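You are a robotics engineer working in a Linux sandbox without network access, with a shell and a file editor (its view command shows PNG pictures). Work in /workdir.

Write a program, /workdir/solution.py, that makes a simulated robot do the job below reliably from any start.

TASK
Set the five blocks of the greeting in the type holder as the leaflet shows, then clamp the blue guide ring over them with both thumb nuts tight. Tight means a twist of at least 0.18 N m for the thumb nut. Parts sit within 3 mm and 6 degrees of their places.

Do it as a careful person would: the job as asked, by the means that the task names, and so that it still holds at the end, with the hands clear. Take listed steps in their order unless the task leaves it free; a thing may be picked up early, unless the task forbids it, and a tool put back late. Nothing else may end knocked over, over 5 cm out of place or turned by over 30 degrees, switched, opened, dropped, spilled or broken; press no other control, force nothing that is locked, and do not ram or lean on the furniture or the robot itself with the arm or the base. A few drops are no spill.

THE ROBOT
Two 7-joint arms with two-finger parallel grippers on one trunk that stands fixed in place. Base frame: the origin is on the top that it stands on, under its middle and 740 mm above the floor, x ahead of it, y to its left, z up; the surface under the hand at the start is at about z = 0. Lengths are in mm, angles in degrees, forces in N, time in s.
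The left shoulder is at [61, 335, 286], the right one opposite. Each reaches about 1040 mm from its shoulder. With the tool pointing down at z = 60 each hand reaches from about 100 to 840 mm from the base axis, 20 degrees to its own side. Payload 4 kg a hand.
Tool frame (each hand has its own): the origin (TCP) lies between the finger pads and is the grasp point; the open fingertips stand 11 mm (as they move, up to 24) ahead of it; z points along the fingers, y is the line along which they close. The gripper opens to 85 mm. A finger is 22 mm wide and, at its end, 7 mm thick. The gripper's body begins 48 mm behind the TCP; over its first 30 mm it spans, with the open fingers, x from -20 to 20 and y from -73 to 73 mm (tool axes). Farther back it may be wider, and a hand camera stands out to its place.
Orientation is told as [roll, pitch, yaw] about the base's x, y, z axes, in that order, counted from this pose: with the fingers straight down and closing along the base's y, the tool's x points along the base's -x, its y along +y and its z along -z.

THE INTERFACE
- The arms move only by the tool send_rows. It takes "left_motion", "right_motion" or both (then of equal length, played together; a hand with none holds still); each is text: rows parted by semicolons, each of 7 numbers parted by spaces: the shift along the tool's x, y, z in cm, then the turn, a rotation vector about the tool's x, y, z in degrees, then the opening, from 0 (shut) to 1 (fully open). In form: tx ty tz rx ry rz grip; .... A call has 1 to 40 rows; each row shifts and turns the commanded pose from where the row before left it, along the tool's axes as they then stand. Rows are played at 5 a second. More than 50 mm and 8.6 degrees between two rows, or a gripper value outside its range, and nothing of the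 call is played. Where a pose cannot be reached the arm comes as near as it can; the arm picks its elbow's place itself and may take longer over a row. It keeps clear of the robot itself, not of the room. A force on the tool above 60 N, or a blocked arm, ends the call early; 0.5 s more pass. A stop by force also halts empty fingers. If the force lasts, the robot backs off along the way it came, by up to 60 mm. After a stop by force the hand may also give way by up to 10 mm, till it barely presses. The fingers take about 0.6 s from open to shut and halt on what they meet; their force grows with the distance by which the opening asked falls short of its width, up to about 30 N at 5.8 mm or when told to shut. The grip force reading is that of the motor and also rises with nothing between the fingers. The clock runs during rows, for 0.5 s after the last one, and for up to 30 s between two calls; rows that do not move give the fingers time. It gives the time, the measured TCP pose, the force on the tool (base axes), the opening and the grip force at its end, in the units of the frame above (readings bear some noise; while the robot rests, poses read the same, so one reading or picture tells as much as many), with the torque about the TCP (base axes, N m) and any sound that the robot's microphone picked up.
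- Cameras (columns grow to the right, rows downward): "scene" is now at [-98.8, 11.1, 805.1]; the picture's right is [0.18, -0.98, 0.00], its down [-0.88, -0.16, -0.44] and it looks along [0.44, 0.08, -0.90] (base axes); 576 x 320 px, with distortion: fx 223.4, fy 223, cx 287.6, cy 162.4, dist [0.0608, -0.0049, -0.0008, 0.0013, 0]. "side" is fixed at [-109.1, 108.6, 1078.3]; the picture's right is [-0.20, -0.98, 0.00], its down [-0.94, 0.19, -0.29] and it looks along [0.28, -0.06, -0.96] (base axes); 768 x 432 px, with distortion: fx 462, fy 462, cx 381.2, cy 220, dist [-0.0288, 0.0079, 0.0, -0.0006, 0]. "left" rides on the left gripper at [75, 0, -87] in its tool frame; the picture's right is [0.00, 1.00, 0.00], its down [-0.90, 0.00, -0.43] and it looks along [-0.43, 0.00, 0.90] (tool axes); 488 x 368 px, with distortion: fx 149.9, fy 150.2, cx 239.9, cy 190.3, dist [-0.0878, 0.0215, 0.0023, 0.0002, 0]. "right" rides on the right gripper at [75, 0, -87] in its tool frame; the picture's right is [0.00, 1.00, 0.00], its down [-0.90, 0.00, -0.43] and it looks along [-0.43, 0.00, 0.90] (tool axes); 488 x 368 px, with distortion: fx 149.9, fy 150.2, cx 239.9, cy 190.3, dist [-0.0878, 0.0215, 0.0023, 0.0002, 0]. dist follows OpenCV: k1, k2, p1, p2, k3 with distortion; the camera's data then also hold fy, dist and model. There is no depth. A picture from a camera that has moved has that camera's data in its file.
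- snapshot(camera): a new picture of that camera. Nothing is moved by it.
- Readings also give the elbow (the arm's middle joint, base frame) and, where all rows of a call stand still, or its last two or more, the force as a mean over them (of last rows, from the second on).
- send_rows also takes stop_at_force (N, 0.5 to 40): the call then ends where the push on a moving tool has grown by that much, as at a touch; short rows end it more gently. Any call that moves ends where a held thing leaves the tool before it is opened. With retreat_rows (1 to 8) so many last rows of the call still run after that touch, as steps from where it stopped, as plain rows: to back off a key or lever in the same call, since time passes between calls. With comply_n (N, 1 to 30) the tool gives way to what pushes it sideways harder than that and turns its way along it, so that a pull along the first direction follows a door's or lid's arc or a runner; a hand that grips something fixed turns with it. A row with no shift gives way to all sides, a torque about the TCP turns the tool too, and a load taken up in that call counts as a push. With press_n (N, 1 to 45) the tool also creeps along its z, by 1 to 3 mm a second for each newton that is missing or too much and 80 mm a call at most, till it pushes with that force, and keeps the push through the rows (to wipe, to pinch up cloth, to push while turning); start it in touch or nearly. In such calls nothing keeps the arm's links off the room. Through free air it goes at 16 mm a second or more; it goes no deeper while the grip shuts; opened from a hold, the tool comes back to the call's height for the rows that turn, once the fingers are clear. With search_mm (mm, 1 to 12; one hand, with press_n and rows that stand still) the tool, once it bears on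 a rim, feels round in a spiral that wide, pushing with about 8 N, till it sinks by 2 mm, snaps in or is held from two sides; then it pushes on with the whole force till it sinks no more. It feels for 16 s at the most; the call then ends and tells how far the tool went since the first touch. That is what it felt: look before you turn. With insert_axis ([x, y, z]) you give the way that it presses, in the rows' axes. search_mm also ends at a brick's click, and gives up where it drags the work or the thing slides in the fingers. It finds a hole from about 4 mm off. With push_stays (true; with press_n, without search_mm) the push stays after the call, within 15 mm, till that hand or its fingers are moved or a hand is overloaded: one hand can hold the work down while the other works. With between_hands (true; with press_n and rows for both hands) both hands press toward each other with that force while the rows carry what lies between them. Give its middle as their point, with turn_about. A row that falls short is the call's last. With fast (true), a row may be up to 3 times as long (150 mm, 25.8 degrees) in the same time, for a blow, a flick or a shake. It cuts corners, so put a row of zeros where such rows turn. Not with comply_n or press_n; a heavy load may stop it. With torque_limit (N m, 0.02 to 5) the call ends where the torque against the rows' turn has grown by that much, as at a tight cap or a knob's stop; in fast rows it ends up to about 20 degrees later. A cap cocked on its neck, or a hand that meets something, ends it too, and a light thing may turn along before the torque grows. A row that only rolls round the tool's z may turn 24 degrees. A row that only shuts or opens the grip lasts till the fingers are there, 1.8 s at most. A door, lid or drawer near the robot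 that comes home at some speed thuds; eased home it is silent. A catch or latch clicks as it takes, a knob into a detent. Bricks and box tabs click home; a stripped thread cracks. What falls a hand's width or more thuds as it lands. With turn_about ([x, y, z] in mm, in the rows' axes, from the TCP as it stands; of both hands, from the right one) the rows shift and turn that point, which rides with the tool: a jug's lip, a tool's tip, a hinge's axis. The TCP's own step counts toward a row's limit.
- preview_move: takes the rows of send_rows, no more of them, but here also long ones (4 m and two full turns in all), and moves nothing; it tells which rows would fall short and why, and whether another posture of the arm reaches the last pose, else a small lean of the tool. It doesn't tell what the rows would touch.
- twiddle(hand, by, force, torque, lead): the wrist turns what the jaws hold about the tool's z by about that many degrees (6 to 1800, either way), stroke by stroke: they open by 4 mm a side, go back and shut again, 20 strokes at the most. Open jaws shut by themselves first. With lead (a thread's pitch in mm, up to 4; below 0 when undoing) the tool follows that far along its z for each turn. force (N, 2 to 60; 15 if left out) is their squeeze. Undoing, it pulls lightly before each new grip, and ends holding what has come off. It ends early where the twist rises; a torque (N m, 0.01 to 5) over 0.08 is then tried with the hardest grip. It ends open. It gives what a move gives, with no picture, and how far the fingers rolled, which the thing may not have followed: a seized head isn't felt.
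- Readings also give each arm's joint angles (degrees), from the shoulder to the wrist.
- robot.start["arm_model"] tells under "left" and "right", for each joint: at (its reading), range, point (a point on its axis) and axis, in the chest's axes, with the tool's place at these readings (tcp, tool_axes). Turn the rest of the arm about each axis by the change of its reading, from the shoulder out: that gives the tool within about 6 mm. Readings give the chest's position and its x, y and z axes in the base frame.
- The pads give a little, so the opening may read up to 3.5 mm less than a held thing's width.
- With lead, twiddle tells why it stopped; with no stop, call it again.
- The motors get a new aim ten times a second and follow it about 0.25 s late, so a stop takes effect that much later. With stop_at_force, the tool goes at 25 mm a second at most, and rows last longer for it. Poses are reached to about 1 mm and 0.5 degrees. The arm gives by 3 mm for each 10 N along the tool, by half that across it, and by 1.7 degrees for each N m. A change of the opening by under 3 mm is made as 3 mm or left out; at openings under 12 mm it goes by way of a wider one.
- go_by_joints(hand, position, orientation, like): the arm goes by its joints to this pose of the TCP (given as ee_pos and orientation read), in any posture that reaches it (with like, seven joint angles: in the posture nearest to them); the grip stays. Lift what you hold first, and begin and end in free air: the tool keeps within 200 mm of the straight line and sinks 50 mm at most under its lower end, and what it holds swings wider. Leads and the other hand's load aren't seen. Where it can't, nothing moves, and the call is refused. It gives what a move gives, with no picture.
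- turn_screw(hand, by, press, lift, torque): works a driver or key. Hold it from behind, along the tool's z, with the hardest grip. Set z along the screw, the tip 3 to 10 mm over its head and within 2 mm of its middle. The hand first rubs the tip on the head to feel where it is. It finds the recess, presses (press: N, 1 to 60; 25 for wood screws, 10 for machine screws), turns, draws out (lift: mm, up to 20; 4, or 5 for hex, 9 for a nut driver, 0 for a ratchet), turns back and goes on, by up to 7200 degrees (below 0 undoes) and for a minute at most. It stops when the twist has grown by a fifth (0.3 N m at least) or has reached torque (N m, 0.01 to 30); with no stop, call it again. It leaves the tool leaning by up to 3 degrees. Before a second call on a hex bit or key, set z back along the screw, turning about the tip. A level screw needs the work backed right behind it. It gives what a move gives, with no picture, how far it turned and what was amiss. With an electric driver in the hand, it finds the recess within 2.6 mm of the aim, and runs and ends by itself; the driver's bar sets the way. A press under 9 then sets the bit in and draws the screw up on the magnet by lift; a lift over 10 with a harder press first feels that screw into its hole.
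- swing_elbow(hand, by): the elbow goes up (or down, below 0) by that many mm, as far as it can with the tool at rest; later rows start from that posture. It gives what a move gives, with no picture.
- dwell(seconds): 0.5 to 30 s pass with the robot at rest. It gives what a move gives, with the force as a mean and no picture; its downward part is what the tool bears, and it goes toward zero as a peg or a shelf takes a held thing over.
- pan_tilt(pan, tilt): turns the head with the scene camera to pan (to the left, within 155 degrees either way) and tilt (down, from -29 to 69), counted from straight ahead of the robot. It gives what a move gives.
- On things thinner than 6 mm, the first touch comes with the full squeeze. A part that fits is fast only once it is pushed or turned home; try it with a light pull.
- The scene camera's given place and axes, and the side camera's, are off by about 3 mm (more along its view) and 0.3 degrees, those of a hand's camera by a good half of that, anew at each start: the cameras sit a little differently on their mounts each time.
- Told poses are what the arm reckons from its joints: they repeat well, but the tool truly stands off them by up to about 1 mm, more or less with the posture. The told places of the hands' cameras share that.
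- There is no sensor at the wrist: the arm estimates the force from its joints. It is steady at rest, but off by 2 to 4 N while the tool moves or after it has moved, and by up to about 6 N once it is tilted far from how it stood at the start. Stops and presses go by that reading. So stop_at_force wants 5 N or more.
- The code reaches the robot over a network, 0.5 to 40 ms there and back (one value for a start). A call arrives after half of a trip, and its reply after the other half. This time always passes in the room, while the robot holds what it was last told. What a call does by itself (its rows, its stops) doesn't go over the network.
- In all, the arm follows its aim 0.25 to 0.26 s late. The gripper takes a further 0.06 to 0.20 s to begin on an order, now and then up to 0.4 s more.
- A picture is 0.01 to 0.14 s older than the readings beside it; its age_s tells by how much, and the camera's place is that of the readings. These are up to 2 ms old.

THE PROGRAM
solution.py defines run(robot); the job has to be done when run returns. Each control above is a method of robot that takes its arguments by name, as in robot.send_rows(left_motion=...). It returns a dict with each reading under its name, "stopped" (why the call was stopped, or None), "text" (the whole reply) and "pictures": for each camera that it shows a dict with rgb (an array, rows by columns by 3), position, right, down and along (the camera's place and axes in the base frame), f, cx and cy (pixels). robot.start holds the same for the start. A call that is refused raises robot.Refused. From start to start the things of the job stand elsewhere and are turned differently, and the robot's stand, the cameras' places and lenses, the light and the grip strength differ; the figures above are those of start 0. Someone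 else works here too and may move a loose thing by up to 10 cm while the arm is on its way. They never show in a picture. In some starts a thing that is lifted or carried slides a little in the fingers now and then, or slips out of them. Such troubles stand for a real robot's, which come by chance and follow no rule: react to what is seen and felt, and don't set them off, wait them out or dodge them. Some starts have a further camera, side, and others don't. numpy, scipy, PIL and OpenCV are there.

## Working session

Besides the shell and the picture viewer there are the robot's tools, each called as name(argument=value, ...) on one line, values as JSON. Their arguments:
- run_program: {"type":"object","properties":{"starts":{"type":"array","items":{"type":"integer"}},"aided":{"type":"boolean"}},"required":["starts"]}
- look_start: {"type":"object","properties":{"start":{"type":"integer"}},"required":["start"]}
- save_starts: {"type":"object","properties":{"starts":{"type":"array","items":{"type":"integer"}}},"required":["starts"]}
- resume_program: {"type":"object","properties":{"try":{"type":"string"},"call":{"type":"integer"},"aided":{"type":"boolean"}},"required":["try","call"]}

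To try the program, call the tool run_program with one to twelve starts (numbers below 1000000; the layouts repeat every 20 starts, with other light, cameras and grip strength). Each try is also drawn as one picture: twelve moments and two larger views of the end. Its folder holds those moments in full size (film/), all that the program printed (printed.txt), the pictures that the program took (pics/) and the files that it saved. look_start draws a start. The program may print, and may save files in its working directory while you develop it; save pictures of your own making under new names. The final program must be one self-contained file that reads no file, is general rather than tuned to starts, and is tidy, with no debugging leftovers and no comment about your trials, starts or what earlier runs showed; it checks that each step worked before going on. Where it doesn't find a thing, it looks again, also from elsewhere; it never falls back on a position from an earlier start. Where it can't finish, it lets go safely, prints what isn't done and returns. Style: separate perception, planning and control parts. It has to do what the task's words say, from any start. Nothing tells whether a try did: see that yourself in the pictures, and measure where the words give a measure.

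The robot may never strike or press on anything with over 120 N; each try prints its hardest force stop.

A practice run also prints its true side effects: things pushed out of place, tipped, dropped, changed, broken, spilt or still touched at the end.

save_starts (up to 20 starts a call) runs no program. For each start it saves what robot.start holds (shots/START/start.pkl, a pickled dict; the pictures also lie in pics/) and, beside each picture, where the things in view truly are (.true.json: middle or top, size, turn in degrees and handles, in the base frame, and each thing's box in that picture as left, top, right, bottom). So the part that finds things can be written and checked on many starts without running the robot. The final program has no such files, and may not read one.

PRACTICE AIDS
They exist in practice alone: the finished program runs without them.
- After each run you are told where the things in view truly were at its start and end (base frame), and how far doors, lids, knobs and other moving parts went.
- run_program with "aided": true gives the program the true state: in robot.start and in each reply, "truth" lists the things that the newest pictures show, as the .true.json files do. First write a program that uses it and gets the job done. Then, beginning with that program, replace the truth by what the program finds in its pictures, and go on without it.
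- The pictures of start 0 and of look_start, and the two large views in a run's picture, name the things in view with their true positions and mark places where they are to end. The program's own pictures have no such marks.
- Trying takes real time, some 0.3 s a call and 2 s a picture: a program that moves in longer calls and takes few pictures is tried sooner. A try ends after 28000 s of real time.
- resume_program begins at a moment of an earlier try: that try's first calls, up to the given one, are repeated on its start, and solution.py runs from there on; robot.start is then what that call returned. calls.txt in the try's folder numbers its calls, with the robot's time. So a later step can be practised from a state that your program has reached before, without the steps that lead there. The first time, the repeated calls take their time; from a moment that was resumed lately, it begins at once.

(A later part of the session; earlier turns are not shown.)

```bash
cd /workdir && for s in 14 18 15 17; do echo "=== $s"; grep -n "Trying\|straight\|elbow\|no way\|preview\|While\|Traceback" runs/021_start$s/printed.txt | cut -c1-220 | head -40; done
```

```text
=== 14
22:   [24] elbow [ 181. -238.  678.] [ 215.  -280.   673.8] [ 19.9  23.1 -21.4 142.7  27.7  17.7  91.4]
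47:   [29] no way to [ 143.98 -211.32   79.1 ] yaw 44.17 tilt 156.00
48:Trying again: no way to the a
51:   [31] no way to [ 147.14 -208.24   78.34] yaw 44.17 tilt 144.00
52:Trying again: no way to the a
55:   [32] no way to [ 126.9  -207.98   78.07] yaw 134.17 tilt 144.00
56:Trying again: no way to the a
78:   [62] no way to [271.78 -35.54  65.01] yaw 149.81 tilt 180.00
79:   [62] no way to [250.17 -22.97  65.01] yaw 149.81 tilt 180.00
80:   [62] no way to [251.44 -19.28  65.01] yaw 172.31 tilt 180.00
81:   [62] no way to [173.86 -35.84  65.01] yaw 14.81 tilt 180.00
82:   [62] no way to [251.2  -15.39  65.01] yaw -165.19 tilt 180.00
83:   [62] no way to [244.43 -39.6   71.11] yaw 83.02 tilt 165.00
111:Trying again: the a has slid in the fingers
114:Trying again: stopped in row 14 (right hand): the held thing left the tool; the commanded pose is now the measured one
138:   [123] elbow [ 433. -435.  450.] [ 440. -407.  448.] [ -10.7   67.1   11.    66.9   30.7   91.6 -143.2]
149:   [135] elbow [ 246. -500.  623.] [ 209.9 -539.8  618. ] [-53.2  38.  -16.1 101.6  14.7  42.3 -30.9]
175:   [164] elbow [ 140. -195.  676.] [ 190.9 -223.   670.9] [ 41.2  24.  -22.9 137.2  30.8  34.   10.9]
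239:   [225] no way to [235.95 -15.66  77.81] yaw 124.66 tilt 180.00
240:Trying again: no way to the heart
243:   [227] no way to [235.95 -15.66  77.81] yaw -55.34 tilt 180.00
244:Trying again: no way to the heart
247:   [228] no way to [235.95 -15.66  76.97] yaw 34.66 tilt 180.00
248:Trying again: no way to the heart
251:   [229] no way to [233.07 -11.49  78.92] yaw 124.66 tilt 168.00
252:Trying again: no way to the heart
255:   [230] no way to [238.83 -19.83  78.92] yaw -55.34 tilt 168.00
256:Trying again: no way to the heart
332:Trying again: stopped in row 8 (right hand): the held thing left the tool; the commanded pose is now the measured one
373:   [348] elbow [ 327. -397.  604.] [ 341.  -343.2  598.7] [ -1.4  41.7  20.1  96.9 -19.1  44.8 -94.6]
384:Trying again: stopped in row 19 (right hand): the held thing left the tool; the commanded pose is now the measured one
387:   [364] elbow [ 332. -412.  597.] [ 316.8 -464.2  591.1] [-26.5  43.8 -15.7  92.1  14.9  46.1 103.9]
393:   [374] elbow [ 327. -396.  605.] [ 339.  -350.1  601. ] [ -2.9  41.3  17.7  97.  -16.7  44.1 -97.1]
408:   [387] elbow [ 316. -424.  607.] [ 299.2 -469.9  602.9] [-29.2  41.3 -14.   97.3  13.4  43.  100. ]
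460:   [449] elbow [ 171. -445.  675.] [ 215.9 -405.1  669.1] [-23.5  23.9  29.2 141.4 -34.2  20.4 -73.2]
=== 18
2:   [5] elbow [ 109. -393.  699.] [  73.1 -428.9  694.9] [ 88.5 -14.2 128.2  65.3  11.6 105.4 111.8]
3:   [6] straightened [-52.  11.   0.  65.   0. 105. 120.] [-50.5  11.1   2.   64.   -0.1 105.  120.6]
28:   [29] elbow [235. 176. 637.] [204.  141.  633.1] [-54.2  34.1 -18.3 113.4  18.   35.3  77.1]
94:   [78] elbow [161.  54. 587.] [198.1  67.  583.1] [ -63.3   45.2   11.8   81.2   -9.9   54.4 -103. ]
127:   [107] elbow [237. 197. 644.] [207.  154.9 639. ] [-51.5  32.5 -20.7 113.4  18.7  37.1  43.2]
166:   [142] elbow [157.  70. 603.] [194.9  84.2 599.1] [ -62.5   42.    11.6   87.2  -10.    52.  -103. ]
=== 15
15:   [18] elbow [272. 258. 642.] [290.  309.  636.9] [ -6.5  33.6  16.9 115.7 -17.2  33.  -78.7]
221:   [184] elbow [255. 230. 645.] [232.7 186.  641.1] [-41.2  32.  -20.3 110.   15.8  40.7 130.7]
250:   [214] elbow [205. 140. 632.] [248.  171.8 626.9] [-41.3  36.   16.3 106.  -14.7  40.2 -72.6]
279:   [270] elbow [266. 246. 643.] [244.  190.8 638.1] [-38.6  32.9 -23.  117.9  23.2  33.6  88.2]
=== 17
10:   [18] elbow [272. 370. 647.] [262.1 423.9 642.9] [ 23.5  32.3  17.3 119.  -17.9  31.1 -78. ]
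89:   [63] elbow [291. 426. 624.] [310.9 375.1 619.9] [  9.   37.1 -20.4 103.4  18.1  42.8 106.5]
104:Trying again: the have has slid in the fingers
187:   [156] elbow [272. 343. 649.] [268.9 397.1 645. ] [ 16.4  31.8  17.3 120.1 -18.   30.5 -93.5]
```

View /workdir/runs/021_start14/film.png

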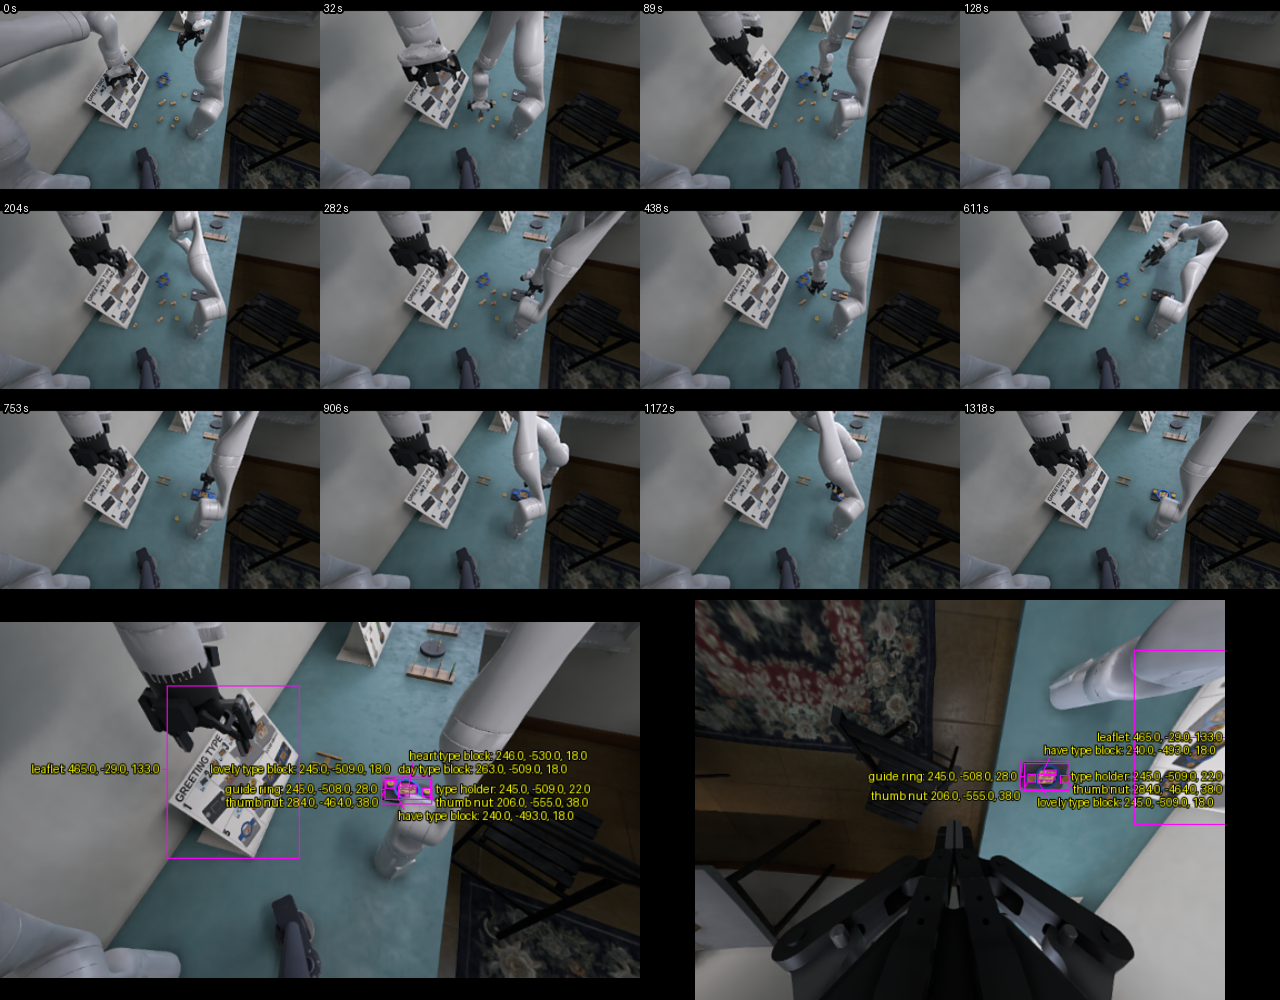

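```bash
cd /workdir && sed -n 1,135p runs/021_start14/printed.txt | grep -v " sits \|holder fit" | cut -c1-230
```

```text
== checkpoint 0 ['a'] real 2
   [6] hint holder [ 240. -512.    0.] 0 1.86 False
   [9] view [ 273. -498.   65.]
   [12] view [ 265. -488.   66.]
   [15] view [ 232. -504.   66.]
   [15] identify [ 306. -404.   12.] 726 [('a', 0.185), ('day', 0.362), ('nut', 0.095)]
   [18] view [ 214. -534.   66.]
   [18] mount [ 0.94  1.19 -3.72 -0.17 -0.26  0.02] [ 238.08 -511.47   -0.08] yaw 48.47 tilt 0.07 0.94 518
   [18] hint unknown [ 285. -300.   12.] 0 2.0 False
   [21] view [ 302. -330.   67.]
   [21] identify [ 172. -265.   12.] 659 [('nut', 0.081)]
   [21] identify [ 316. -231.   12.] 1239 [('lovely', 0.09), ('heart', 0.246)]
   [21] sureness lovely 0.59
   [21] identify [ 278. -296.   12.] 551 [('day', 0.051), ('heart', 0.244), ('nut', 0.357)]
   [21] sureness day 0.97
   [21] identify [ 305. -398.   12.] 733 [('a', 0.212), ('nut', 0.054)]
   [21] hint unknown [ 216. -174.   12.] 0 1.99 False
   [24] elbow [ 181. -238.  678.] [ 215.  -280.   673.8] [ 19.9  23.1 -21.4 142.7  27.7  17.7  91.4]
   [25] view [ 248. -187.   66.]
   [25] track nut [-0.9  0.6 -0. ] 0.054
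   [25] identify [ 136. -220.   12.] 398 [('a', 0.057), ('heart', 0.348), ('nut', 0.389)]
   [25] sureness a 0.57
   [25] identify [237. -13.  12.] 890 [('heart', 0.106), ('a', 0.208)]
   [25] sureness heart 0.27
   [25] identify [ 211. -170.   12.] 667 [('have', 0.056), ('day', 0.091)]
   [25] sureness have 0.96
   [25] hint ring [ 492. -325.   18.] 0 0.0 False
   [28] view [ 490. -360.   66.]
   [28] ring fit [ 488.42 -324.08   17.63] yaw 134.77 tilt 0.42 0.99 170 28 32 32.0
   [28] leaflet [407.77 -98.19   0.  ] yaw -41.40 tilt 0.00
   [28] thing holder [ 238.08 -511.47   -0.08] yaw 48.47 tilt 0.07 True 0.0
   [28] thing nut [ 172.   -264.84    7.5 ] yaw 0.00 tilt 0.00 True 0.0
   [28] thing lovely [ 315.5  -234.12   11.51] yaw 106.44 tilt 0.01 True 0.59
   [28] thing day [ 277.74 -295.07   11.5 ] yaw -99.68 tilt 0.00 True 0.97
   [28] thing nut [ 305.69 -398.91    7.5 ] yaw 0.00 tilt 0.00 True 0.0
   [28] thing a [ 136.86 -218.23   11.5 ] yaw 44.17 tilt 0.00 True 0.57
   [28] thing heart [236.45 -15.79  11.49] yaw 124.78 tilt 0.00 True 0.27
   [28] thing have [ 209.17 -169.31   11.5 ] yaw 101.75 tilt 0.00 True 0.96
   [28] thing ring [ 488.42 -324.08   18.  ] yaw 134.77 tilt 0.00 True 0.0
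   [28] thing rest [ 488.42 -324.08    0.  ] yaw 134.77 tilt 0.00 False 0.0
== checkpoint 28 ['a'] real 47
   [28] move a right False False 0 from [ 136.86 -218.23   11.5 ] yaw 44.17 tilt 0.00 to [ 360.  -360.    11.5] yaw 30.00 tilt 0.00 tool [ 143.97 -211.32   33.75] yaw 44.17 tilt 156.00 14.0
   [29] no way to [ 143.98 -211.32   79.1 ] yaw 44.17 tilt 156.00
Trying again: no way to the a
== checkpoint 29 ['a'] real 49
   [30] move a right False False 0 from [ 136.86 -218.23   11.5 ] yaw 44.17 tilt 0.00 to [ 360.  -360.    11.5] yaw 30.00 tilt 0.00 tool [ 147.14 -208.24   33.2 ] yaw 44.17 tilt 144.00 14.0
   [31] no way to [ 147.14 -208.24   78.34] yaw 44.17 tilt 144.00
Trying again: no way to the a
== checkpoint 31 ['a'] real 51
   [31] move a right False False 0 from [ 136.86 -218.23   11.5 ] yaw 44.17 tilt 0.00 to [ 360.  -360.    11.5] yaw 0.00 tilt 0.00 tool [ 126.9  -207.98   33.13] yaw 134.17 tilt 144.00 18.0
   [32] no way to [ 126.9  -207.98   78.07] yaw 134.17 tilt 144.00
Trying again: no way to the a
== checkpoint 32 ['a'] real 54
   [32] move a left False False 0 from [ 136.86 -218.23   11.5 ] yaw 44.17 tilt 0.00 to [ 360.  -360.    11.5] yaw 120.00 tilt 0.00 tool [ 140.5  -214.7    33.14] yaw -135.83 tilt 168.00 14.0
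   [38] view [ 140. -215.   78.]
   [38] track nut [-0.3 -2.   0. ] 0.07
   [38] track a [-0.1 -2.5 -0.2] 0.048
   [38] sureness a 1.1
   [42] grip a 14.0 [ 0.9  0.2  0.2  0.1  0.1 -0. ]
   [46] view [ 356. -354.   87.]
   [46] ring fit [ 487.39 -324.18   16.08] yaw 134.82 tilt 0.21 0.99 146 24 32 32.0
   [46] track nut [-0.4 -0.8 -0. ] 0.047
   [48] set down a 2.3
== checkpoint 50 ['a'] real 106
   [50] hint a [ 361. -360.   12.] 0 0.0 False
   [58] view [ 356. -394.   65.]
   [58] ring fit [ 488.41 -323.99   17.48] yaw 134.68 tilt 0.09 0.99 152 25 32 32.0
   [58] track day [ 0.4 -0.7  0. ] 0.106
   [58] sureness day 1.34
   [58] track a [-0.3  1.9 -0.1] 0.063
   [58] sureness a 0.45
   [62] hint unknown [242. -18.  12.] 0 2.0 False
   [62] no way to [271.78 -35.54  65.01] yaw 149.81 tilt 180.00
   [62] no way to [250.17 -22.97  65.01] yaw 149.81 tilt 180.00
   [62] no way to [251.44 -19.28  65.01] yaw 172.31 tilt 180.00
   [62] no way to [173.86 -35.84  65.01] yaw 14.81 tilt 180.00
   [62] no way to [251.2  -15.39  65.01] yaw -165.19 tilt 180.00
   [62] no way to [244.43 -39.6   71.11] yaw 83.02 tilt 165.00
   [66] view [213.   6.  65.]
   [66] track have [-0.4  0.9 -0.2] 0.118
   [66] sureness have 1.48
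   [66] identify [235. -15.  12.] 441 [('heart', 0.045), ('a', 0.186), ('nut', 0.339)]
   [66] sureness heart 1.34
   [72] view [ 263. -531.   77.]
   [75] grip holder 24.4 [ 1.7  0.7  0.4 -0.1 -0.4  0. ]
== checkpoint 79 ['a'] real 169
   [79] hint holder [ 247. -510.    0.] 0 0.0 False
   [83] view [ 272. -482.   66.]
== checkpoint 83 ['a'] real 173
   [83] move a right True False 0 from [ 360.57 -358.16   11.5 ] yaw 120.08 tilt 0.00 to [ 223.2  -513.57   17.34] yaw 48.89 tilt 0.04 tool [ 360.57 -358.16   36.39] yaw -59.92 tilt 180.00 14.0
   [87] view [ 361. -356.   78.]
   [87] ring fit [ 488.23 -323.84   17.46] yaw 134.81 tilt 0.47 1.0 151 24 32 32.0
   [87] track nut [ 0.6  0.4 -0. ] 0.057
   [87] track a [-0.1 -0.1 -0.1] 0.054
   [87] sureness a 0.72
   [90] grip a 14.0 [ 0.4  0.2  0.2 -0.1 -0.1 -0.3]
   [91] likeness 0.95
   [91] in hand a [ 2.4  1.1 -0.   0.   0.  -0. ]
   [95] view [ 249. -485.   91.]
   [95] likeness 0.87
   [95] in hand a [ 1.5 -0.4  0.   0.   0.  -0. ]
Trying again: the a has slid in the fingers
== checkpoint 95 ['a'] real 196
   [98] STOP stopped in row 14 (right hand): the held thing left the tool; the commanded pose is now the measured one
Trying again: stopped in row 14 (right hand): the held thing left the tool; the commanded pose is now the measured one
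== checkpoint 98 ['a'] real 201
   [99] hint a [ 306. -535.    8.] 0 0.0 True
   [103] view [ 290. -502.   65.]
   [103] identify [ 314. -578.   12.] 422 [('nut', 0.292)]
   [106] view [ 298. -539.   65.]
   [106] identify [ 312. -578.   12.] 519 [('nut', 0.19)]
   [109] view [ 313. -540.   65.]
   [109] identify [ 315. -579.   12.] 479 [('nut', 0.237)]
   [112] view [ 308. -524.   66.]
   [112] track nut [ 0.4 -0.9  0. ] 0.075
   [112] identify [ 314. -575.   12.] 567 [('nut', 0.185)]
   [112] stray a 446 flat 0.700 [ 313.55 -578.31    6.88] yaw 32.94 tilt 90.00 free 0.705 [ 313.47 -578.44    7.81] yaw -148.41 tilt 91.07
   [112] stray purity 0.84
   [112] ink [ 313.55 -578.31    7.  ] yaw 32.94 tilt 90.00 0.0
   [112] ink [ 313.55 -578.31    7.  ] yaw -147.06 tilt 90.00 -0.019
   [112] found a [ 313.55 -578.31    7.  ] yaw 32.94 tilt 90.00 False True
```

```bash
cd /workdir && sed -n 230,470p runs/021_start14/printed.txt | grep -v " sits \|holder fit\|likeness\|track \| view " | cut -c1-230
```

```text
== checkpoint 217 ['heart'] real 431
== checkpoint 224 ['heart'] real 438
   [224] move heart right True False 0 from [235.95 -15.66  11.5 ] yaw 124.66 tilt 0.00 to [ 246.14 -530.53   17.48] yaw 48.88 tilt 0.02 tool [235.95 -15.66  42.69] yaw 124.66 tilt 180.00 14.0
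   [225] no way to [235.95 -15.66  77.81] yaw 124.66 tilt 180.00
Trying again: no way to the heart
== checkpoint 225 ['heart'] real 439
   [226] move heart right True False 0 from [235.95 -15.66  11.5 ] yaw 124.66 tilt 0.00 to [ 246.14 -530.53   17.48] yaw 48.88 tilt 0.02 tool [235.95 -15.66  42.69] yaw -55.34 tilt 180.00 14.0
   [227] no way to [235.95 -15.66  77.81] yaw -55.34 tilt 180.00
Trying again: no way to the heart
== checkpoint 227 ['heart'] real 441
   [227] move heart right False False 0 from [235.95 -15.66  11.5 ] yaw 124.66 tilt 0.00 to [ 360.  -320.    11.5] yaw 120.00 tilt 0.00 tool [235.95 -15.66  31.11] yaw 34.66 tilt 180.00 23.0
   [228] no way to [235.95 -15.66  76.97] yaw 34.66 tilt 180.00
Trying again: no way to the heart
== checkpoint 228 ['heart'] real 442
   [228] move heart right False False 0 from [235.95 -15.66  11.5 ] yaw 124.66 tilt 0.00 to [ 360.  -320.    11.5] yaw 120.00 tilt 0.00 tool [233.07 -11.49  33.14] yaw 124.66 tilt 168.00 14.0
   [229] no way to [233.07 -11.49  78.92] yaw 124.66 tilt 168.00
Trying again: no way to the heart
== checkpoint 229 ['heart'] real 443
   [229] move heart right False False 0 from [235.95 -15.66  11.5 ] yaw 124.66 tilt 0.00 to [ 360.  -320.    11.5] yaw 120.00 tilt 0.00 tool [238.83 -19.83  33.14] yaw -55.34 tilt 168.00 14.0
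   [230] no way to [238.83 -19.83  78.92] yaw -55.34 tilt 168.00
Trying again: no way to the heart
== checkpoint 230 ['heart'] real 443
   [230] move heart right False False 0 from [235.95 -15.66  11.5 ] yaw 124.66 tilt 0.00 to [ 360.  -320.    11.5] yaw 120.00 tilt 0.00 tool [241.59 -23.82  33.75] yaw -55.34 tilt 156.00 14.0
   [234] sureness heart 1.67
   [237] grip heart 14.0 [ 1.   0.7  0.4  0.  -0.2  0.1]
   [241] ring fit [ 488.05 -323.83   17.39] yaw 134.35 tilt 0.11 0.99 117 27 18 18.0
   [243] set down heart -0.1
== checkpoint 245 ['heart'] real 478
   [245] hint heart [ 361. -320.   12.] 0 0.0 False
   [249] ring fit [ 487.71 -324.26   17.15] yaw 134.31 tilt 0.30 0.99 95 25 16 16.0
   [249] sureness heart 1.21
   [249] move heart right True False 0 from [ 360.34 -319.92   11.5 ] yaw 120.35 tilt 0.00 to [ 246.14 -530.53   17.48] yaw 48.88 tilt 0.02 tool [ 360.34 -319.92   42.69] yaw -59.65 tilt 180.00 14.0
   [253] ring fit [ 488.05 -323.85   17.19] yaw 134.58 tilt 0.32 0.99 152 24 32 32.0
   [253] sureness heart 2.18
   [256] grip heart 14.0 [ 0.6  1.1  0.1  0.  -0.1  0.1]
   [257] in hand heart [ 1.7  1.1  0.   0.  -0.  -0. ]
   [261] in hand heart [ 0.1 -0.2  0.  -0.  -0.   0. ]
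   [264] settle [-0.18 -0.56 -0.31 -0.01  0.01  0.04]
   [265] in hand heart [-0.2  0.1 -0.  -0.  -0.  -0. ]
   [267] height [2.3 1.9 6. ]
   [268] pushed [-1.   0.4  6. ] [-1.8, 1.3, 1.7]
== checkpoint 270 ['day'] real 520
== checkpoint 277 ['day'] real 528
   [277] move day right False False 0 from [ 278.21 -295.52   11.48] yaw -99.73 tilt 0.02 to [ 360.  -340.    11.5] yaw -90.00 tilt 0.00 tool [ 283.05 -296.35   32.32] yaw -9.73 tilt 167.98 31.0
   [281] sureness lovely 2.59
   [284] grip day 31.1 [-0.4  0.6  0.1 -0.1 -0.  -0.3]
   [288] ring fit [ 488.15 -324.13   17.73] yaw 134.56 tilt 0.14 1.0 99 16 16 16.0
   [288] ring fit [ 488.11 -324.04   17.84] yaw -43.98 tilt 0.29 0.79 80 18 16 16.0
   [290] set down day -0.3
== checkpoint 292 ['day'] real 555
   [292] hint day [ 360. -339.   12.] 0 0.0 False
   [296] sureness day 0.61
   [296] move day right True False 0 from [ 360.16 -338.64   11.5 ] yaw -90.26 tilt 0.00 to [ 263.77 -510.32   17.34] yaw 48.87 tilt 0.04 tool [ 360.16 -338.64   42.69] yaw -90.26 tilt 180.00 14.0
   [300] ring fit [ 488.4  -323.94   17.1 ] yaw 134.85 tilt 0.29 1.0 107 26 16 16.0
   [300] sureness day 1.12
   [303] grip day 14.0 [ 0.   1.  -0.2  0.2 -0.  -0.1]
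   [304] in hand day [ 1.9  1.1  0.   0.  -0.  -0. ]
   [307] STOP stopped in row 8 (right hand): the held thing left the tool; the commanded pose is now the measured one
Trying again: stopped in row 8 (right hand): the held thing left the tool; the commanded pose is now the measured one
== checkpoint 307 ['day'] real 578
   [308] hint day [ 350. -387.    8.] 0 0.0 True
   [312] ring fit [ 488.26 -324.19   17.38] yaw 134.64 tilt 0.24 0.99 139 24 30 30.0
   [312] identify [ 342. -377.   12.] 790 [('nut', 0.152)]
   [315] identify [ 340. -378.   12.] 879 [('a', 0.183)]
   [318] ring fit [ 487.67 -324.46   17.12] yaw 134.38 tilt 0.23 1.0 102 25 18 18.0
   [318] identify [ 343. -377.   12.] 877 []
   [321] ring fit [ 488.51 -323.77   17.71] yaw 134.59 tilt 0.11 1.0 152 25 32 32.0
   [321] identify [ 341. -374.   12.] 773 [('nut', 0.155)]
   [321] stray day 804 flat 0.848 [ 340.95 -375.87    6.53] yaw 109.21 tilt 90.00 free 0.847 [ 341.13 -376.09    6.84] yaw -71.68 tilt 88.28
   [321] stray purity 0.90
   [321] ink [ 340.95 -375.87    7.  ] yaw 109.21 tilt 90.00 -0.012
   [321] ink [ 340.95 -375.87    7.  ] yaw -70.79 tilt 90.00 0.004
   [321] found day [ 340.95 -375.87    7.  ] yaw -70.79 tilt 90.00 False True
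   [321] move day right False True 1 from [ 340.95 -375.87    7.  ] yaw -70.79 tilt 90.00 to [ 540. -440.    7.] yaw -60.00 tilt 90.00 tool [ 336.93 -377.27   25.48] yaw 19.21 tilt 180.00 31.0
   [327] grip day 30.8 [-0.1  0.2 -0.1  0.1 -0.3  0.2]
   [331] ring fit [ 487.54 -324.42   17.5 ] yaw 134.88 tilt 0.42 1.0 154 26 32 32.0
   [333] set down day 2.5
== checkpoint 335 ['day'] real 640
   [335] hint day [ 540. -440.    9.] 0 0.0 True
   [339] ring fit [ 488.06 -324.82   17.22] yaw 134.68 tilt 0.36 0.99 175 25 32 32.0
   [339] identify [ 541. -439.   12.] 740 [('nut', 0.142)]
   [342] ring fit [ 488.41 -324.12   17.37] yaw 134.62 tilt 0.11 1.0 147 26 18 18.0
   [342] identify [ 540. -437.   12.] 784 [('nut', 0.148)]
   [345] identify [ 542. -439.   12.] 847 []
   [348] elbow [ 327. -397.  604.] [ 341.  -343.2  598.7] [ -1.4  41.7  20.1  96.9 -19.1  44.8 -94.6]
   [349] identify [ 539. -441.   12.] 877 [('day', 0.307), ('heart', 0.418), ('nut', 0.145)]
   [349] stray day 762 flat 0.819 [ 539.94 -439.29    6.51] yaw 121.53 tilt 90.00 free 0.825 [ 540.27 -439.35    8.17] yaw 120.84 tilt 99.91
   [349] stray purity 0.88
   [349] ink [ 539.94 -439.29    7.  ] yaw 121.53 tilt 90.00 -0.007
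   [349] ink [ 539.94 -439.29    7.  ] yaw -58.47 tilt 90.00 0.014
   [349] found day [ 539.94 -439.29    7.  ] yaw -58.47 tilt 90.00 False True
   [349] move day right False True 0 from [ 539.94 -439.29    7.  ] yaw -58.47 tilt 90.00 to [ 540.  -440.    11.5] yaw 180.00 tilt 0.00 tool [ 530.19 -445.27   28.14] yaw -148.47 tilt 150.00 31.0
   [355] grip day 31.1 [ 0.2 -0.1 -0.1 -0.1 -0.1  0.2]
   [359] STOP stopped in row 19 (right hand): the held thing left the tool; the commanded pose is now the measured one
Trying again: stopped in row 19 (right hand): the held thing left the tool; the commanded pose is now the measured one
== checkpoint 359 ['day'] real 694
   [360] hint day [ 539. -440.    8.] 0 0.0 True
   [364] elbow [ 332. -412.  597.] [ 316.8 -464.2  591.1] [-26.5  43.8 -15.7  92.1  14.9  46.1 103.9]
   [365] identify [ 514. -502.   12.] 826 [('nut', 0.187)]
   [368] ring fit [ 488.57 -324.1    17.52] yaw 134.63 tilt 0.21 1.0 148 26 19 19.0
   [374] elbow [ 327. -396.  605.] [ 339.  -350.1  601. ] [ -2.9  41.3  17.7  97.  -16.7  44.1 -97.1]
   [375] identify [ 514. -505.   12.] 722 [('nut', 0.153)]
   [375] stray day 745 flat 0.552 [ 513.77 -505.13    7.56] yaw 7.40 tilt 90.00 free 0.553 [ 513.9  -504.87    7.84] yaw -173.17 tilt 93.12
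   [375] stray purity 0.79
   [375] ink [ 513.77 -505.13    7.  ] yaw 7.40 tilt 90.00 0.0
   [375] ink [ 513.77 -505.13    7.  ] yaw -172.60 tilt 90.00 0.013
   [375] found day [ 513.77 -505.13    7.  ] yaw -172.60 tilt 90.00 False True
   [375] hint day [ 514. -505.    7.] 0 0.0 True
   [378] identify [ 514. -506.   12.] 750 [('nut', 0.121)]
   [381] identify [ 513. -507.   12.] 866 []
   [384] identify [ 516. -506.   12.] 826 [('nut', 0.138)]
   [387] elbow [ 316. -424.  607.] [ 299.2 -469.9  602.9] [-29.2  41.3 -14.   97.3  13.4  43.  100. ]
   [388] identify [ 514. -503.   12.] 807 [('nut', 0.144)]
   [388] stray day 783 flat 0.828 [ 514.46 -504.89    6.51] yaw 7.17 tilt 90.00 free 0.831 [ 514.24 -505.05    7.93] yaw 7.27 tilt 98.49
   [388] stray purity 0.89
   [388] ink [ 514.46 -504.89    7.  ] yaw 7.17 tilt 90.00 -0.003
   [388] ink [ 514.46 -504.89    7.  ] yaw -172.83 tilt 90.00 0.005
   [388] found day [ 514.46 -504.89    7.  ] yaw -172.83 tilt 90.00 False True
   [388] move day right False True 0 from [ 514.46 -504.89    7.  ] yaw -172.83 tilt 90.00 to [ 520.  -500.    11.5] yaw 180.00 tilt 0.00 tool [ 513.03 -493.54   28.14] yaw 97.17 tilt 150.00 31.0
   [394] grip day 30.8 [-0.   0.3  0.4  0.2 -0.1  0.2]
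   [400] set down day 3.1
== checkpoint 402 ['day'] real 780
   [402] hint day [ 520. -500.   15.] 0 0.0 True
   [406] identify [ 520. -500.   12.] 595 [('day', 0.067), ('heart', 0.201), ('nut', 0.267)]
   [406] sureness day 0.67
== checkpoint 412 ['day'] real 793
   [412] move day right True False 0 from [ 519.63 -498.57   11.5 ] yaw 179.52 tilt 0.00 to [ 264.18 -509.91   17.36] yaw 48.85 tilt 0.01 tool [ 519.63 -498.57   42.69] yaw -0.48 tilt 180.00 14.0
   [416] ring fit [ 488.13 -323.93   17.29] yaw 134.80 tilt 0.60 0.99 147 25 32 32.0
   [416] sureness day 1.16
   [419] grip day 14.0 [-0.3  0.3  0.3  0.   0.   0. ]
   [420] in hand day [ 1.2  0.9  0.   0.  -0.  -0. ]
   [424] in hand day [-0.2  0.2  0.   0.   0.   0. ]
   [426] settle [ 0.42 -0.58  0.04  0.26  0.03  0.03]
   [427] in hand day [-0. -0. -0. -0.  0. -0.]
   [428] height [ 0.9  1.9 19.7]
   [431] settle [-0.64 -0.36 -0.06 -0.25  0.2   0.13]
   [433] height [ 0.8  1.4 15.2]
   [435] settle [-0.2   0.02 -0.36 -0.17  0.14  0.03]
   [437] height [-1.2  1.5 11.4]
   [439] height [-1.3  1.5  6.5]
   [440] pushed [-1.1  0.7  6.8] [-1.6, -2.2, 0.5]
== checkpoint 442 ['lovely'] real 846
   [449] elbow [ 171. -445.  675.] [ 215.9 -405.1  669.1] [-23.5  23.9  29.2 141.4 -34.2  20.4 -73.2]
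== checkpoint 450 ['lovely'] real 855
   [450] move lovely right True False 0 from [ 315.52 -234.71   11.46] yaw 106.60 tilt 0.02 to [ 245.86 -509.7    17.31] yaw 48.86 tilt 0.02 tool [ 315.53 -234.71   38.57] yaw 16.60 tilt 179.98 54.0
   [454] ring fit [ 461.6  -317.28   10.16] yaw -64.02 tilt 9.30 0.09 12 14 25 6.2
```

```bash
cd /workdir && (python3 dev/t20.py 0 60 > /tmp/t20.txt 2>&1 &) ; cat src/g_grasp.py; cat dev/t20.py
```

```text
# ======================================================================================
# Planning: grasps
# ======================================================================================

LEANS = (0.0, 12.0, -12.0, 24.0, -24.0, 36.0, -36.0)
STEEPEST_LEAN, CAMERA_LEAN = 62.0, 50.0     # the second is toward the side of the camera, which would meet the table
TOP_GRIP = 4.7              # the fingers are thin over this length, and thicker behind it
FINGER_HALF = 11.0


@dataclass
class Grasp:
    tool: Pose              # in the frame of the thing
    width: float
    opening: float          # on the way to the thing
    release: float          # on the way from it
    effort: float
    up: tuple = (0.0, 0.0, 1.0)     # the thing's axis that points up when it is set down

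    @property
    def turns_left(self):
        """Quarter turns that the thing is from upright when it has been set down."""
        return round(1 - self.up[2])


def grasps_at(tips, yaw, width, lean=0.0, effort=0.0, gaps=(7.0, 3.5)):
    """Grasps that lean about the closing line, with the lower corners of the fingertips at the height of a point."""
    lift = FINGER_HALF * abs(np.sin(np.radians(lean)))
    tool = Pose.tool(tips + UP * lift, yaw) @ Pose(R=turn((0, lean, 0))) @ Pose(-UP * finger_reach(width))
    return [Grasp(tool, width, width + 2 * gap, width + 5.0, effort + abs(lean) / 30 + (gaps[0] - gap) / 8) for gap in gaps]


def ring_grasps(angles, leans):
    """By the wall, so that the ring stays round; and as deep as what it lies on allows."""
    return [grasp for angle, flip, lean, depth in itertools.product(angles, (90, -90), leans, (6.5, 4.9))
            for grasp in grasps_at(39.1 * heading(angle) - UP * depth, angle + flip, 11.2, lean, abs(wrap(angle - 90, 180)) / 60 + 0.6 * (6.5 - depth), (5.5,))]


def seating_grasps(kind, world):
    """The grasps in which a thing can be put into its seat. Beside a row of blocks only the fingers' thin ends have room."""
    if kind == "ring":
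        return ring_grasps((90, 270), LEANS[:5])
    if kind == "nut":
        return [grasp for yaw in range(0, 360, 15) for grasp in grasps_at(UP * (4 - NUT_HEIGHT / 2), yaw, 2 * NUT_RADIUS)]
    if kind == "lovely":
        return [grasp for yaw in (90, 270) for grasp in grasps_at(UP * (BLOCK_HEIGHT / 2 - TOP_GRIP), yaw, BLOCK_LENGTH[kind])]
    narrow = any(world.one(name, placed=True) for name, (_, y) in SLOTS.items() if y != SLOTS[kind][1])
    depths = (TOP_GRIP,) if narrow else (11.0, TOP_GRIP)
    return [grasp for yaw in (0, 180) for depth in depths
            for grasp in grasps_at(UP * (BLOCK_HEIGHT / 2 - depth), yaw, BLOCK_WIDTH, effort=(depths[0] - depth) / 10)]


def carrying_grasps(kind):
    """The grasps in which an upright thing can be set down elsewhere on the table."""
    if kind == "ring":
        return ring_grasps((90, 270, 65, 115, 245, 295, 40, 140, 220, 320), LEANS)
    if kind == "holder":
        return [grasp for y in (33.7, -33.7) for yaw in (0, 180) for lean in LEANS[:5]
                for grasp in grasps_at(np.array([0, y, POCKET_FLOOR + 1.5]), yaw, 24.4, lean, gaps=(7.5,))]
    tips = UP * (3.0 - half_size(kind)[2])
    if kind == "nut":
        return [grasp for yaw in range(0, 360, 30) for lean in LEANS for grasp in grasps_at(tips, yaw, 2 * NUT_RADIUS, lean)]
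    return [grasp for yaw, width in ((0, BLOCK_WIDTH), (90, BLOCK_LENGTH[kind])) for flip in (0, 180) for lean in LEANS
            for up in (4, 15) for grasp in grasps_at(tips + UP * up, yaw + flip, width, lean, yaw / 300 + up / 20)]


def grip_planes(kind, pose):
    """For each line along which a stray block or nut can be gripped: axes with y along it, the width, and points
    between the places that the pads may touch, each for about 10 mm^2."""
    if kind == "nut":
        level = bearing(np.cross(pose.R[2], UP))
        head = np.outer(spaced(NUT_HEAD / 2, 1.0) + (NUT_HEIGHT - NUT_HEAD) / 2, UP)
        if abs(pose.R[2, 2]) > 0.95:
            return [(turn(UP * angle), 2 * NUT_RADIUS, head) for angle in range(0, 360, 30)]
        foot = np.array([5.0 * heading(angle) for angle in range(0, 360, 45)])
        return [plane for axes in (turn(UP * (level + 90)), turn(UP * (level - 90)))
                for plane in ((axes, 2 * NUT_RADIUS, head), (axes @ turn((90, 0, 0)), NUT_HEIGHT, foot))]
    planes = []
    for axis, sign in FACES:
        closing, across = sign * np.eye(3)[axis], np.eye(3)[axis - 1]
        face = itertools.product(*([0.0] if i == axis else spaced(half, 3.1) for i, half in enumerate(half_size(kind))))
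        planes.append((np.c_[np.cross(closing, across), closing, across], 2 * half_size(kind)[axis], np.array(list(face))))
    return planes


def stray_grasps(kind, pose):
    """Grasps from all sides. One that leans to one side and sets the thing down leaning to the other gives it a quarter turn."""
    if kind == "ring":
        return carrying_grasps(kind)
    grasps, random = [], np.random.default_rng(0)
    for (axes, width, contact), angle in itertools.product(grip_planes(kind, pose), range(0, 360, 15)):
        R = axes @ turn((0, angle, 0))
        for up in (*axes.T[::2], *-axes.T[::2]):
            lean_now, lean_then = np.degrees(np.arccos(np.clip([-pose.R[2] @ R[:, 2], -up @ R[:, 2]], -1, 1)))
            half_height = (corners(kind) @ up).max()
            camera_dip = np.degrees(np.arcsin(np.clip(max(-pose.R[2] @ R[:, 0], -up @ R[:, 0]), -1, 1)))
            if max(lean_now, lean_then) > STEEPEST_LEAN or camera_dip > CAMERA_LEAN or half_height > 20:
                continue
            tips = random.uniform((-1, 0, -1), (1, 0, 1), (400, 3)) * (np.abs(contact @ R).max(0) + [8, 0, 8]) @ R.T
            x, _, z = np.moveaxis((contact - tips[:, None]) @ R, -1, 0)
            area = 10 * np.clip(np.minimum(FINGER_HALF - np.abs(x), -z) / 3, 0, 1).sum(1)
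            ends = tips[:, None] + np.outer((FINGER_HALF, -FINGER_HALF), R[:, 0])
            good = (area > 30) & (z.min(1) > -40) & (pose(ends)[..., 2].min(1) > 1.5) & ((ends @ up).min(1) > -half_height - 0.5)
            effort = 4 * (1 - up[2]) + (lean_now + lean_then) / 90 + half_height / 15
            grasps += [Grasp(Pose(tips[i], R) @ Pose(-UP * finger_reach(width)), width, width + 2 * gap, width + 8.0,
                             effort + 60 / area[i] + (6 - gap) / 5, tuple(up)) for i in np.flatnonzero(good)[:16] for gap in (6.0, 3.0)]
    return grasps


def takes(side, pose, grasps, obstacles, shunned=()):
    """(cost, grasp) of the grasps in which a hand can take a thing that lies so, the easiest first.
    Tool poses that have been tried in vain are shunned."""
    for cost, grasp in sorted(((strain(side, pose @ grasp.tool) + grasp.effort, grasp) for grasp in grasps), key=lambda o: o[0]):
        tool = pose @ grasp.tool
        if cost < np.inf and all(np.linalg.norm(tool.step_to(tried) / [5, 5, 5, 3, 3, 3]) > 4 for tried in shunned) \
                and can_lower(side, tool, grasp.opening, obstacles) and clearances(side, [tool], grasp.width, obstacles).min() > 0:
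            yield cost, grasp


# ======================================================================================
# Planning: the moves that bring a thing to its seat
# ======================================================================================

WEDGE = 12.0                # the tilt with which the last block is worked in between the others


@dataclass
class Move:
    side: str
    thing: Thing
    grasp: Grasp
    target: Pose            # of the thing: its seat, or a free spot on the way there
    final: bool = False


def other(side):
    return "left" if side == "right" else "right"


def seats(kind, world):
    """Poses in the holder's frame in which a thing is where it belongs."""
    if kind != "nut":
        return [SEATS[kind]] + ([SEATS[kind] @ HALF_TURN] if kind == "ring" else [])
    taken = [world.holder.pose.inverse()(nut.pose.p)[0] for nut in world.all("nut", placed=True)]
    studs = [x for x in (STUD_X, -STUD_X) if all(x * other < 0 for other in taken)]
    return [SEATS["ring"] @ Pose.level((x, 0, NUT_HEIGHT / 2), yaw) for x in studs for yaw in range(0, 360, 45)]


def wedged(seat, sign, share=1.0):
    """The last block's pose, tilted so that its foot leads with the edge on the side of that sign."""
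    edge = Pose((0, sign * BLOCK_WIDTH / 2, -BLOCK_HEIGHT / 2))
    return seat @ edge @ Pose(R=turn((-sign * share * WEDGE, 0, 0))) @ edge.inverse()


def wedge_sides(side, seat, grasp, obstacles):
    """The sides to which the hand can tilt the last block, the easier first."""
    tools = {sign: wedged(seat.shifted(UP * BLOCK_HEIGHT), sign) @ grasp.tool for sign in (1, -1)}
    return sorted((sign for sign, tool in tools.items() if strain(side, tool) < np.inf and can_lower(side, tool, grasp.width, obstacles, 20.0)),
                  key=lambda sign: strain(side, tools[sign]))


def seat_strain(side, kind, tool):
    """A nut is begun with the wrist in the middle of its range."""
    return strain(side, tool) + (np.inf if kind == "nut" and abs(polar(side, tool)[3]) > 50 else 0.0)


def can_seat(side, kind, seat, grasp, obstacles):
    tool = seat @ grasp.tool
    if seat_strain(side, kind, tool) == np.inf or not can_lower(side, tool, grasp.release, obstacles):
        return False
    if kind == "nut":
        sweep = [tool @ Pose.level((0, 0, 0), angle) for angle in range(0, 360, 30)]
        return clearances(side, sweep, 40.0, [solid for solid in obstacles if solid not in ROBOT_SOLIDS]).min() > 0
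    return kind != "lovely" or bool(wedge_sides(side, seat, grasp, obstacles))


def round_holder(world, but=()):
    """The obstacles to a hand that works in the holder."""
    return solids(world, [t for t in world.things if t.placed or t.kind == "holder" or t in but])


def direct_move(side, thing, pose, world, holder=None):
    """The move that brings a thing from this pose straight into its seat, or None."""
    obstacles, round_it = solids(world, [thing]), round_holder(world, [thing])
    targets = [(holder or world.holder.pose) @ seat for seat in seats(thing.kind, world)]
    options = []
    for cost, grasp in itertools.islice(takes(side, pose, seating_grasps(thing.kind, world), obstacles, world.shunned), 8):
        options += [(cost + seat_strain(side, thing.kind, target @ grasp.tool), grasp, target) for target in targets]
    for cost, grasp, target in sorted(options, key=lambda o: o[0]):
        if cost < np.inf and can_seat(side, thing.kind, target, grasp, round_it):
            return Move(side, thing, grasp, target, True)
    return None


def is_free(world, kind, pose, obstacles, room):
    points = pose(outline_points(kind))
    return world.on_table(points, 40.0).all() and all(solid.distance(points).min() > room for solid in obstacles if solid is not TABLE)


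def free_spots(kind, near, side, world, obstacles):
    """Places on the table that suit an arm and have room all round, the nearest to a point first."""
    size = TAB_END if kind == "ring" else half_size(kind).max()
    spots = table_map(20.0)[ndimage.binary_erosion(world.table)]
    radius = np.linalg.norm(spots[:, :2] - ARM_AXIS[side], axis=1)
    room = np.min([solid.distance(spots + 10 * UP) for solid in obstacles if solid is not TABLE], 0) - size
    cost = np.linalg.norm(spots - near, axis=1) + 3 * np.maximum(np.abs(radius - HANDY_RADIUS) - 160, 0) + 3 * np.maximum(40 - room, 0)
    good = (radius > 260) & (radius < 700) & (room > 15) & world.on_table(spots, 50.0 + size)
    return spots[good][np.argsort(cost[good])]


def lying_poses(kind, up, spot):
    """Poses of a thing that lies on a spot of the table with this axis up, turned every way."""
    lie = Pose(-UP * (np.vstack(hulls(kind)) @ up).min(), Rotation.align_vectors([UP], [up])[0].as_matrix())
    return [Pose.level(spot, yaw) @ lie for yaw in range(0, 360, 30)]


def can_set_down(side, target, grasp, obstacles):
    """The fingertips may meet the table just before the thing does."""
    tool = target.shifted(2 * UP) @ grasp.tool
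    return strain(side, tool) < np.inf and can_lower(side, tool, grasp.release, obstacles)


def drop_off(side, kind, grasp, near, world, but=()):
    """Poses on the table in which a held thing can be set down."""
    obstacles = solids(world, but)
    for spot in free_spots(kind, near, side, world, obstacles)[:90:3]:
        targets = sorted(lying_poses(kind, grasp.up, spot), key=lambda target: strain(side, target @ grasp.tool))
        yield from itertools.islice((target for target in targets if can_set_down(side, target, grasp, obstacles)), 4)


def relay_move(side, main, thing, world):
    """A move to a free spot from which the main arm can bring the thing straight into its seat, or None."""
    obstacles = solids(world, [thing])
    options = list(itertools.islice(takes(side, thing.pose, carrying_grasps(thing.kind), obstacles, world.shunned), 4))
    spots = [spot for spot in free_spots(thing.kind, (thing.pose.p + world.holder.pose.p) / 2, main, world, obstacles)
             if 200 < apart(spot, ARM_AXIS[side]) < 760]
    for spot in spots[:60:2] if options else ():
        pairs = [(cost + strain(side, target @ grasp.tool) + abs(wrap(target.yaw - thing.pose.yaw)) / 400, grasp, target)
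                 for cost, grasp in options for target in lying_poses(thing.kind, UP, spot)]
        for _, grasp, target in sorted(pairs, key=lambda o: o[0])[:12]:
            if can_set_down(side, target, grasp, obstacles) and direct_move(main, thing, target, world):
                return Move(side, thing, grasp, target)
    return None


def next_move(main, thing, world):
    return (direct_move(main, thing, thing.pose, world) or relay_move(main, main, thing, world)
            or relay_move(other(main), main, thing, world))


def can_turn(side, kind, pose, turns_left, obstacles):
    """Whether a thing that lies so can be given a quarter turn toward upright on the spot."""
    grasps = sorted((grasp for grasp in stray_grasps(kind, pose) if grasp.turns_left < turns_left), key=lambda grasp: grasp.effort)
    return any(can_set_down(side, target, grasp, obstacles) for _, grasp in takes(side, pose, grasps[:40], obstacles)
               for target in lying_poses(kind, grasp.up, pose.p * [1, 1, 0]))


def stray_move(side, thing, world, margin):
    """A move that puts a stray on a free spot: upright, or so that the next move can turn it toward that. Or None."""
    kind, obstacles = thing.kind, solids(world, [thing])
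    handy = np.r_[ARM_AXIS[side], 0.0] + HANDY_RADIUS * heading(bearing(thing.pose.p[:2] - ARM_AXIS[side]))
    for _, grasp in itertools.islice(takes(side, thing.pose, stray_grasps(kind, thing.pose), solids(world, [thing], margin), world.shunned), 60):
        for target in itertools.islice(drop_off(side, kind, grasp, handy if grasp.turns_left else thing.pose.p, world, [thing]), 16):
            if not grasp.turns_left or can_turn(side, kind, target, grasp.turns_left, obstacles):
                return Move(side, thing, grasp, target)
    return None


def clearing_move(main, thing, world):
    """The move of a stray by the main arm or the other, with room to spare or else with little."""
    moves = (stray_move(side, thing, world, margin) for margin in (2.5, 0.5) for side in (main, other(main)))
    return next(filter(None, moves), None)


def is_workable(side, holder, world):
    """Whether an arm can put all that is still to come into a holder that stands so."""
    obstacles = [TABLE] + room_solids(world.leaflet)
    studs = [holder((x, 0, 55.0)) for x in (STUD_X, -STUD_X)]
    if not Posture(side, [Pose.tool(stud, 0.0) for stud in studs]).is_possible(12.0):
        return False
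    for kind in dict.fromkeys(world.to_do):
        grasps = seating_grasps(kind, world)
        for _, alike in itertools.groupby(seats(kind, world), key=lambda seat: seat.p[0]):
            if not any(can_seat(side, kind, holder @ seat, grasp, obstacles) for seat in alike for grasp in grasps):
                return False
    return True


def holder_slide(side, main, world):
    """The shortest straight slide of the holder to where the main arm can work in it, or None."""
    holder, obstacles = world.holder, round_holder(world)
    options = list(takes(side, holder.pose, carrying_grasps("holder"), obstacles))
    for distance, turned, direction in itertools.product((15, 30, 45, 65, 90, 120, 160), (0, 20, -20), range(0, 360, 20)) if options else ():
        way = [holder.pose.nudged(share * np.r_[distance * heading(direction), 0, 0, turned]) for share in np.linspace(0.2, 1, 5)]
        short = way[-1].shifted(-8 * heading(direction))
        if all(is_free(world, "holder", pose, obstacles, 3.0) for pose in way) and is_workable(main, way[-1], world) and is_workable(main, short, world):
            for _, grasp in options:
                if all(strain(side, pose @ grasp.tool) < np.inf and can_lower(side, pose @ grasp.tool, grasp.opening, obstacles) for pose in way):
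                    return Move(side, holder, grasp, way[-1])
    return None


def burden(side, holder, world):
    """A rough count of the extra moves that the job takes with this arm as the main one."""
    total = 0.0 if is_workable(side, holder, world) else 3.5
    for thing in world.things:
        if thing.kind in PARTS and not thing.placed and not direct_move(side, thing, thing.pose, world, holder):
            reached = any(takes(side, thing.pose, carrying_grasps(thing.kind), solids(world, [thing])))
            total += (1.0 if reached else 3.0) * (3.0 if thing.kind == "ring" else 1.0)
    return total + abs(apart(holder.p, ARM_AXIS[side]) - HANDY_RADIUS) / 200


from t7 import *
rng=np.random.default_rng(int(sys.argv[1])); QUIET.append(1)
for trial in range(int(sys.argv[2])):
    s=int(rng.integers(20)); w=true_world(s)
    _,main,k=min((burden(side,w.holder.pose@Pose.level((0,0,0),k),w),side,k) for side in ARM_AXIS for k in (0,))
    n=int(rng.integers(8)); kind=PARTS[n]
    for q in PARTS[:n]:
        t=w.one(q); t.placed=True; t.pose=w.holder.pose@(SEATS[q] if q!='nut' else Pose((60,0,38.5)))
    th=w.one(kind); known=[t for t in w.things if t is not th]
    for _ in range(100):
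        c=(w.holder.pose.p if rng.random()<0.6 else th.pose.p)+np.r_[rng.normal(size=2)*[35,35],0]
        R=turn(UP*rng.uniform(0,360))@turn(np.r_[rng.normal(size=2)*(12 if rng.random()<0.35 else 0),0])@(np.eye(3) if kind=='ring' else turn([(0,0,0),(180,0,0),(90,0,0),(-90,0,0),(0,90,0)][rng.integers(5)]))
        rel=Relief(c,known); P=Pose(c*[1,1,0],R); P=P.shifted(-UP*(rel.gap(P(np.vstack([skin(kind)[0]]+hulls(kind)[:1 if kind!='ring' else 0]))).min()))
        pts=P(skin(kind)[0]); touch=pts[rel.gap(pts)<2.6][:,:2]
        try: stable=(ConvexHull(touch).equations@[*P.p[:2],1]).max()<2
        except Exception: stable=False
        if stable and min(x.distance(pts).min() for x in room_solids(w.leaflet))>-5: break
    th.pose=P; th.astray=True; t0=time.time()
    out='%2d %-6s z%4.1f tilt %3.0f at holder %s:'%(s,kind,P.p[2],P.tilt,w.holder.pose.inverse()(P.p)[:2].round())
    for i in range(5):
        m=clearing_move(main,th,w)
        if m is None: out+=' NONE'; break
        a,b=(np.linalg.norm((X@m.grasp.tool).yaw_and_lean()[1]) for X in (th.pose,m.target))
        out+=' [%s w%d gap%d %d>%d left%d e%.1f d%d]'%(m.side[0],m.grasp.width,(m.grasp.opening-m.grasp.width)/2,a,b,m.grasp.turns_left,m.grasp.effort%4,apart(th.pose.p,m.target.p))
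        th.pose=m.target
        if not m.grasp.turns_left: break
    print(out,'t%.1f'%(time.time()-t0),flush=True)
```

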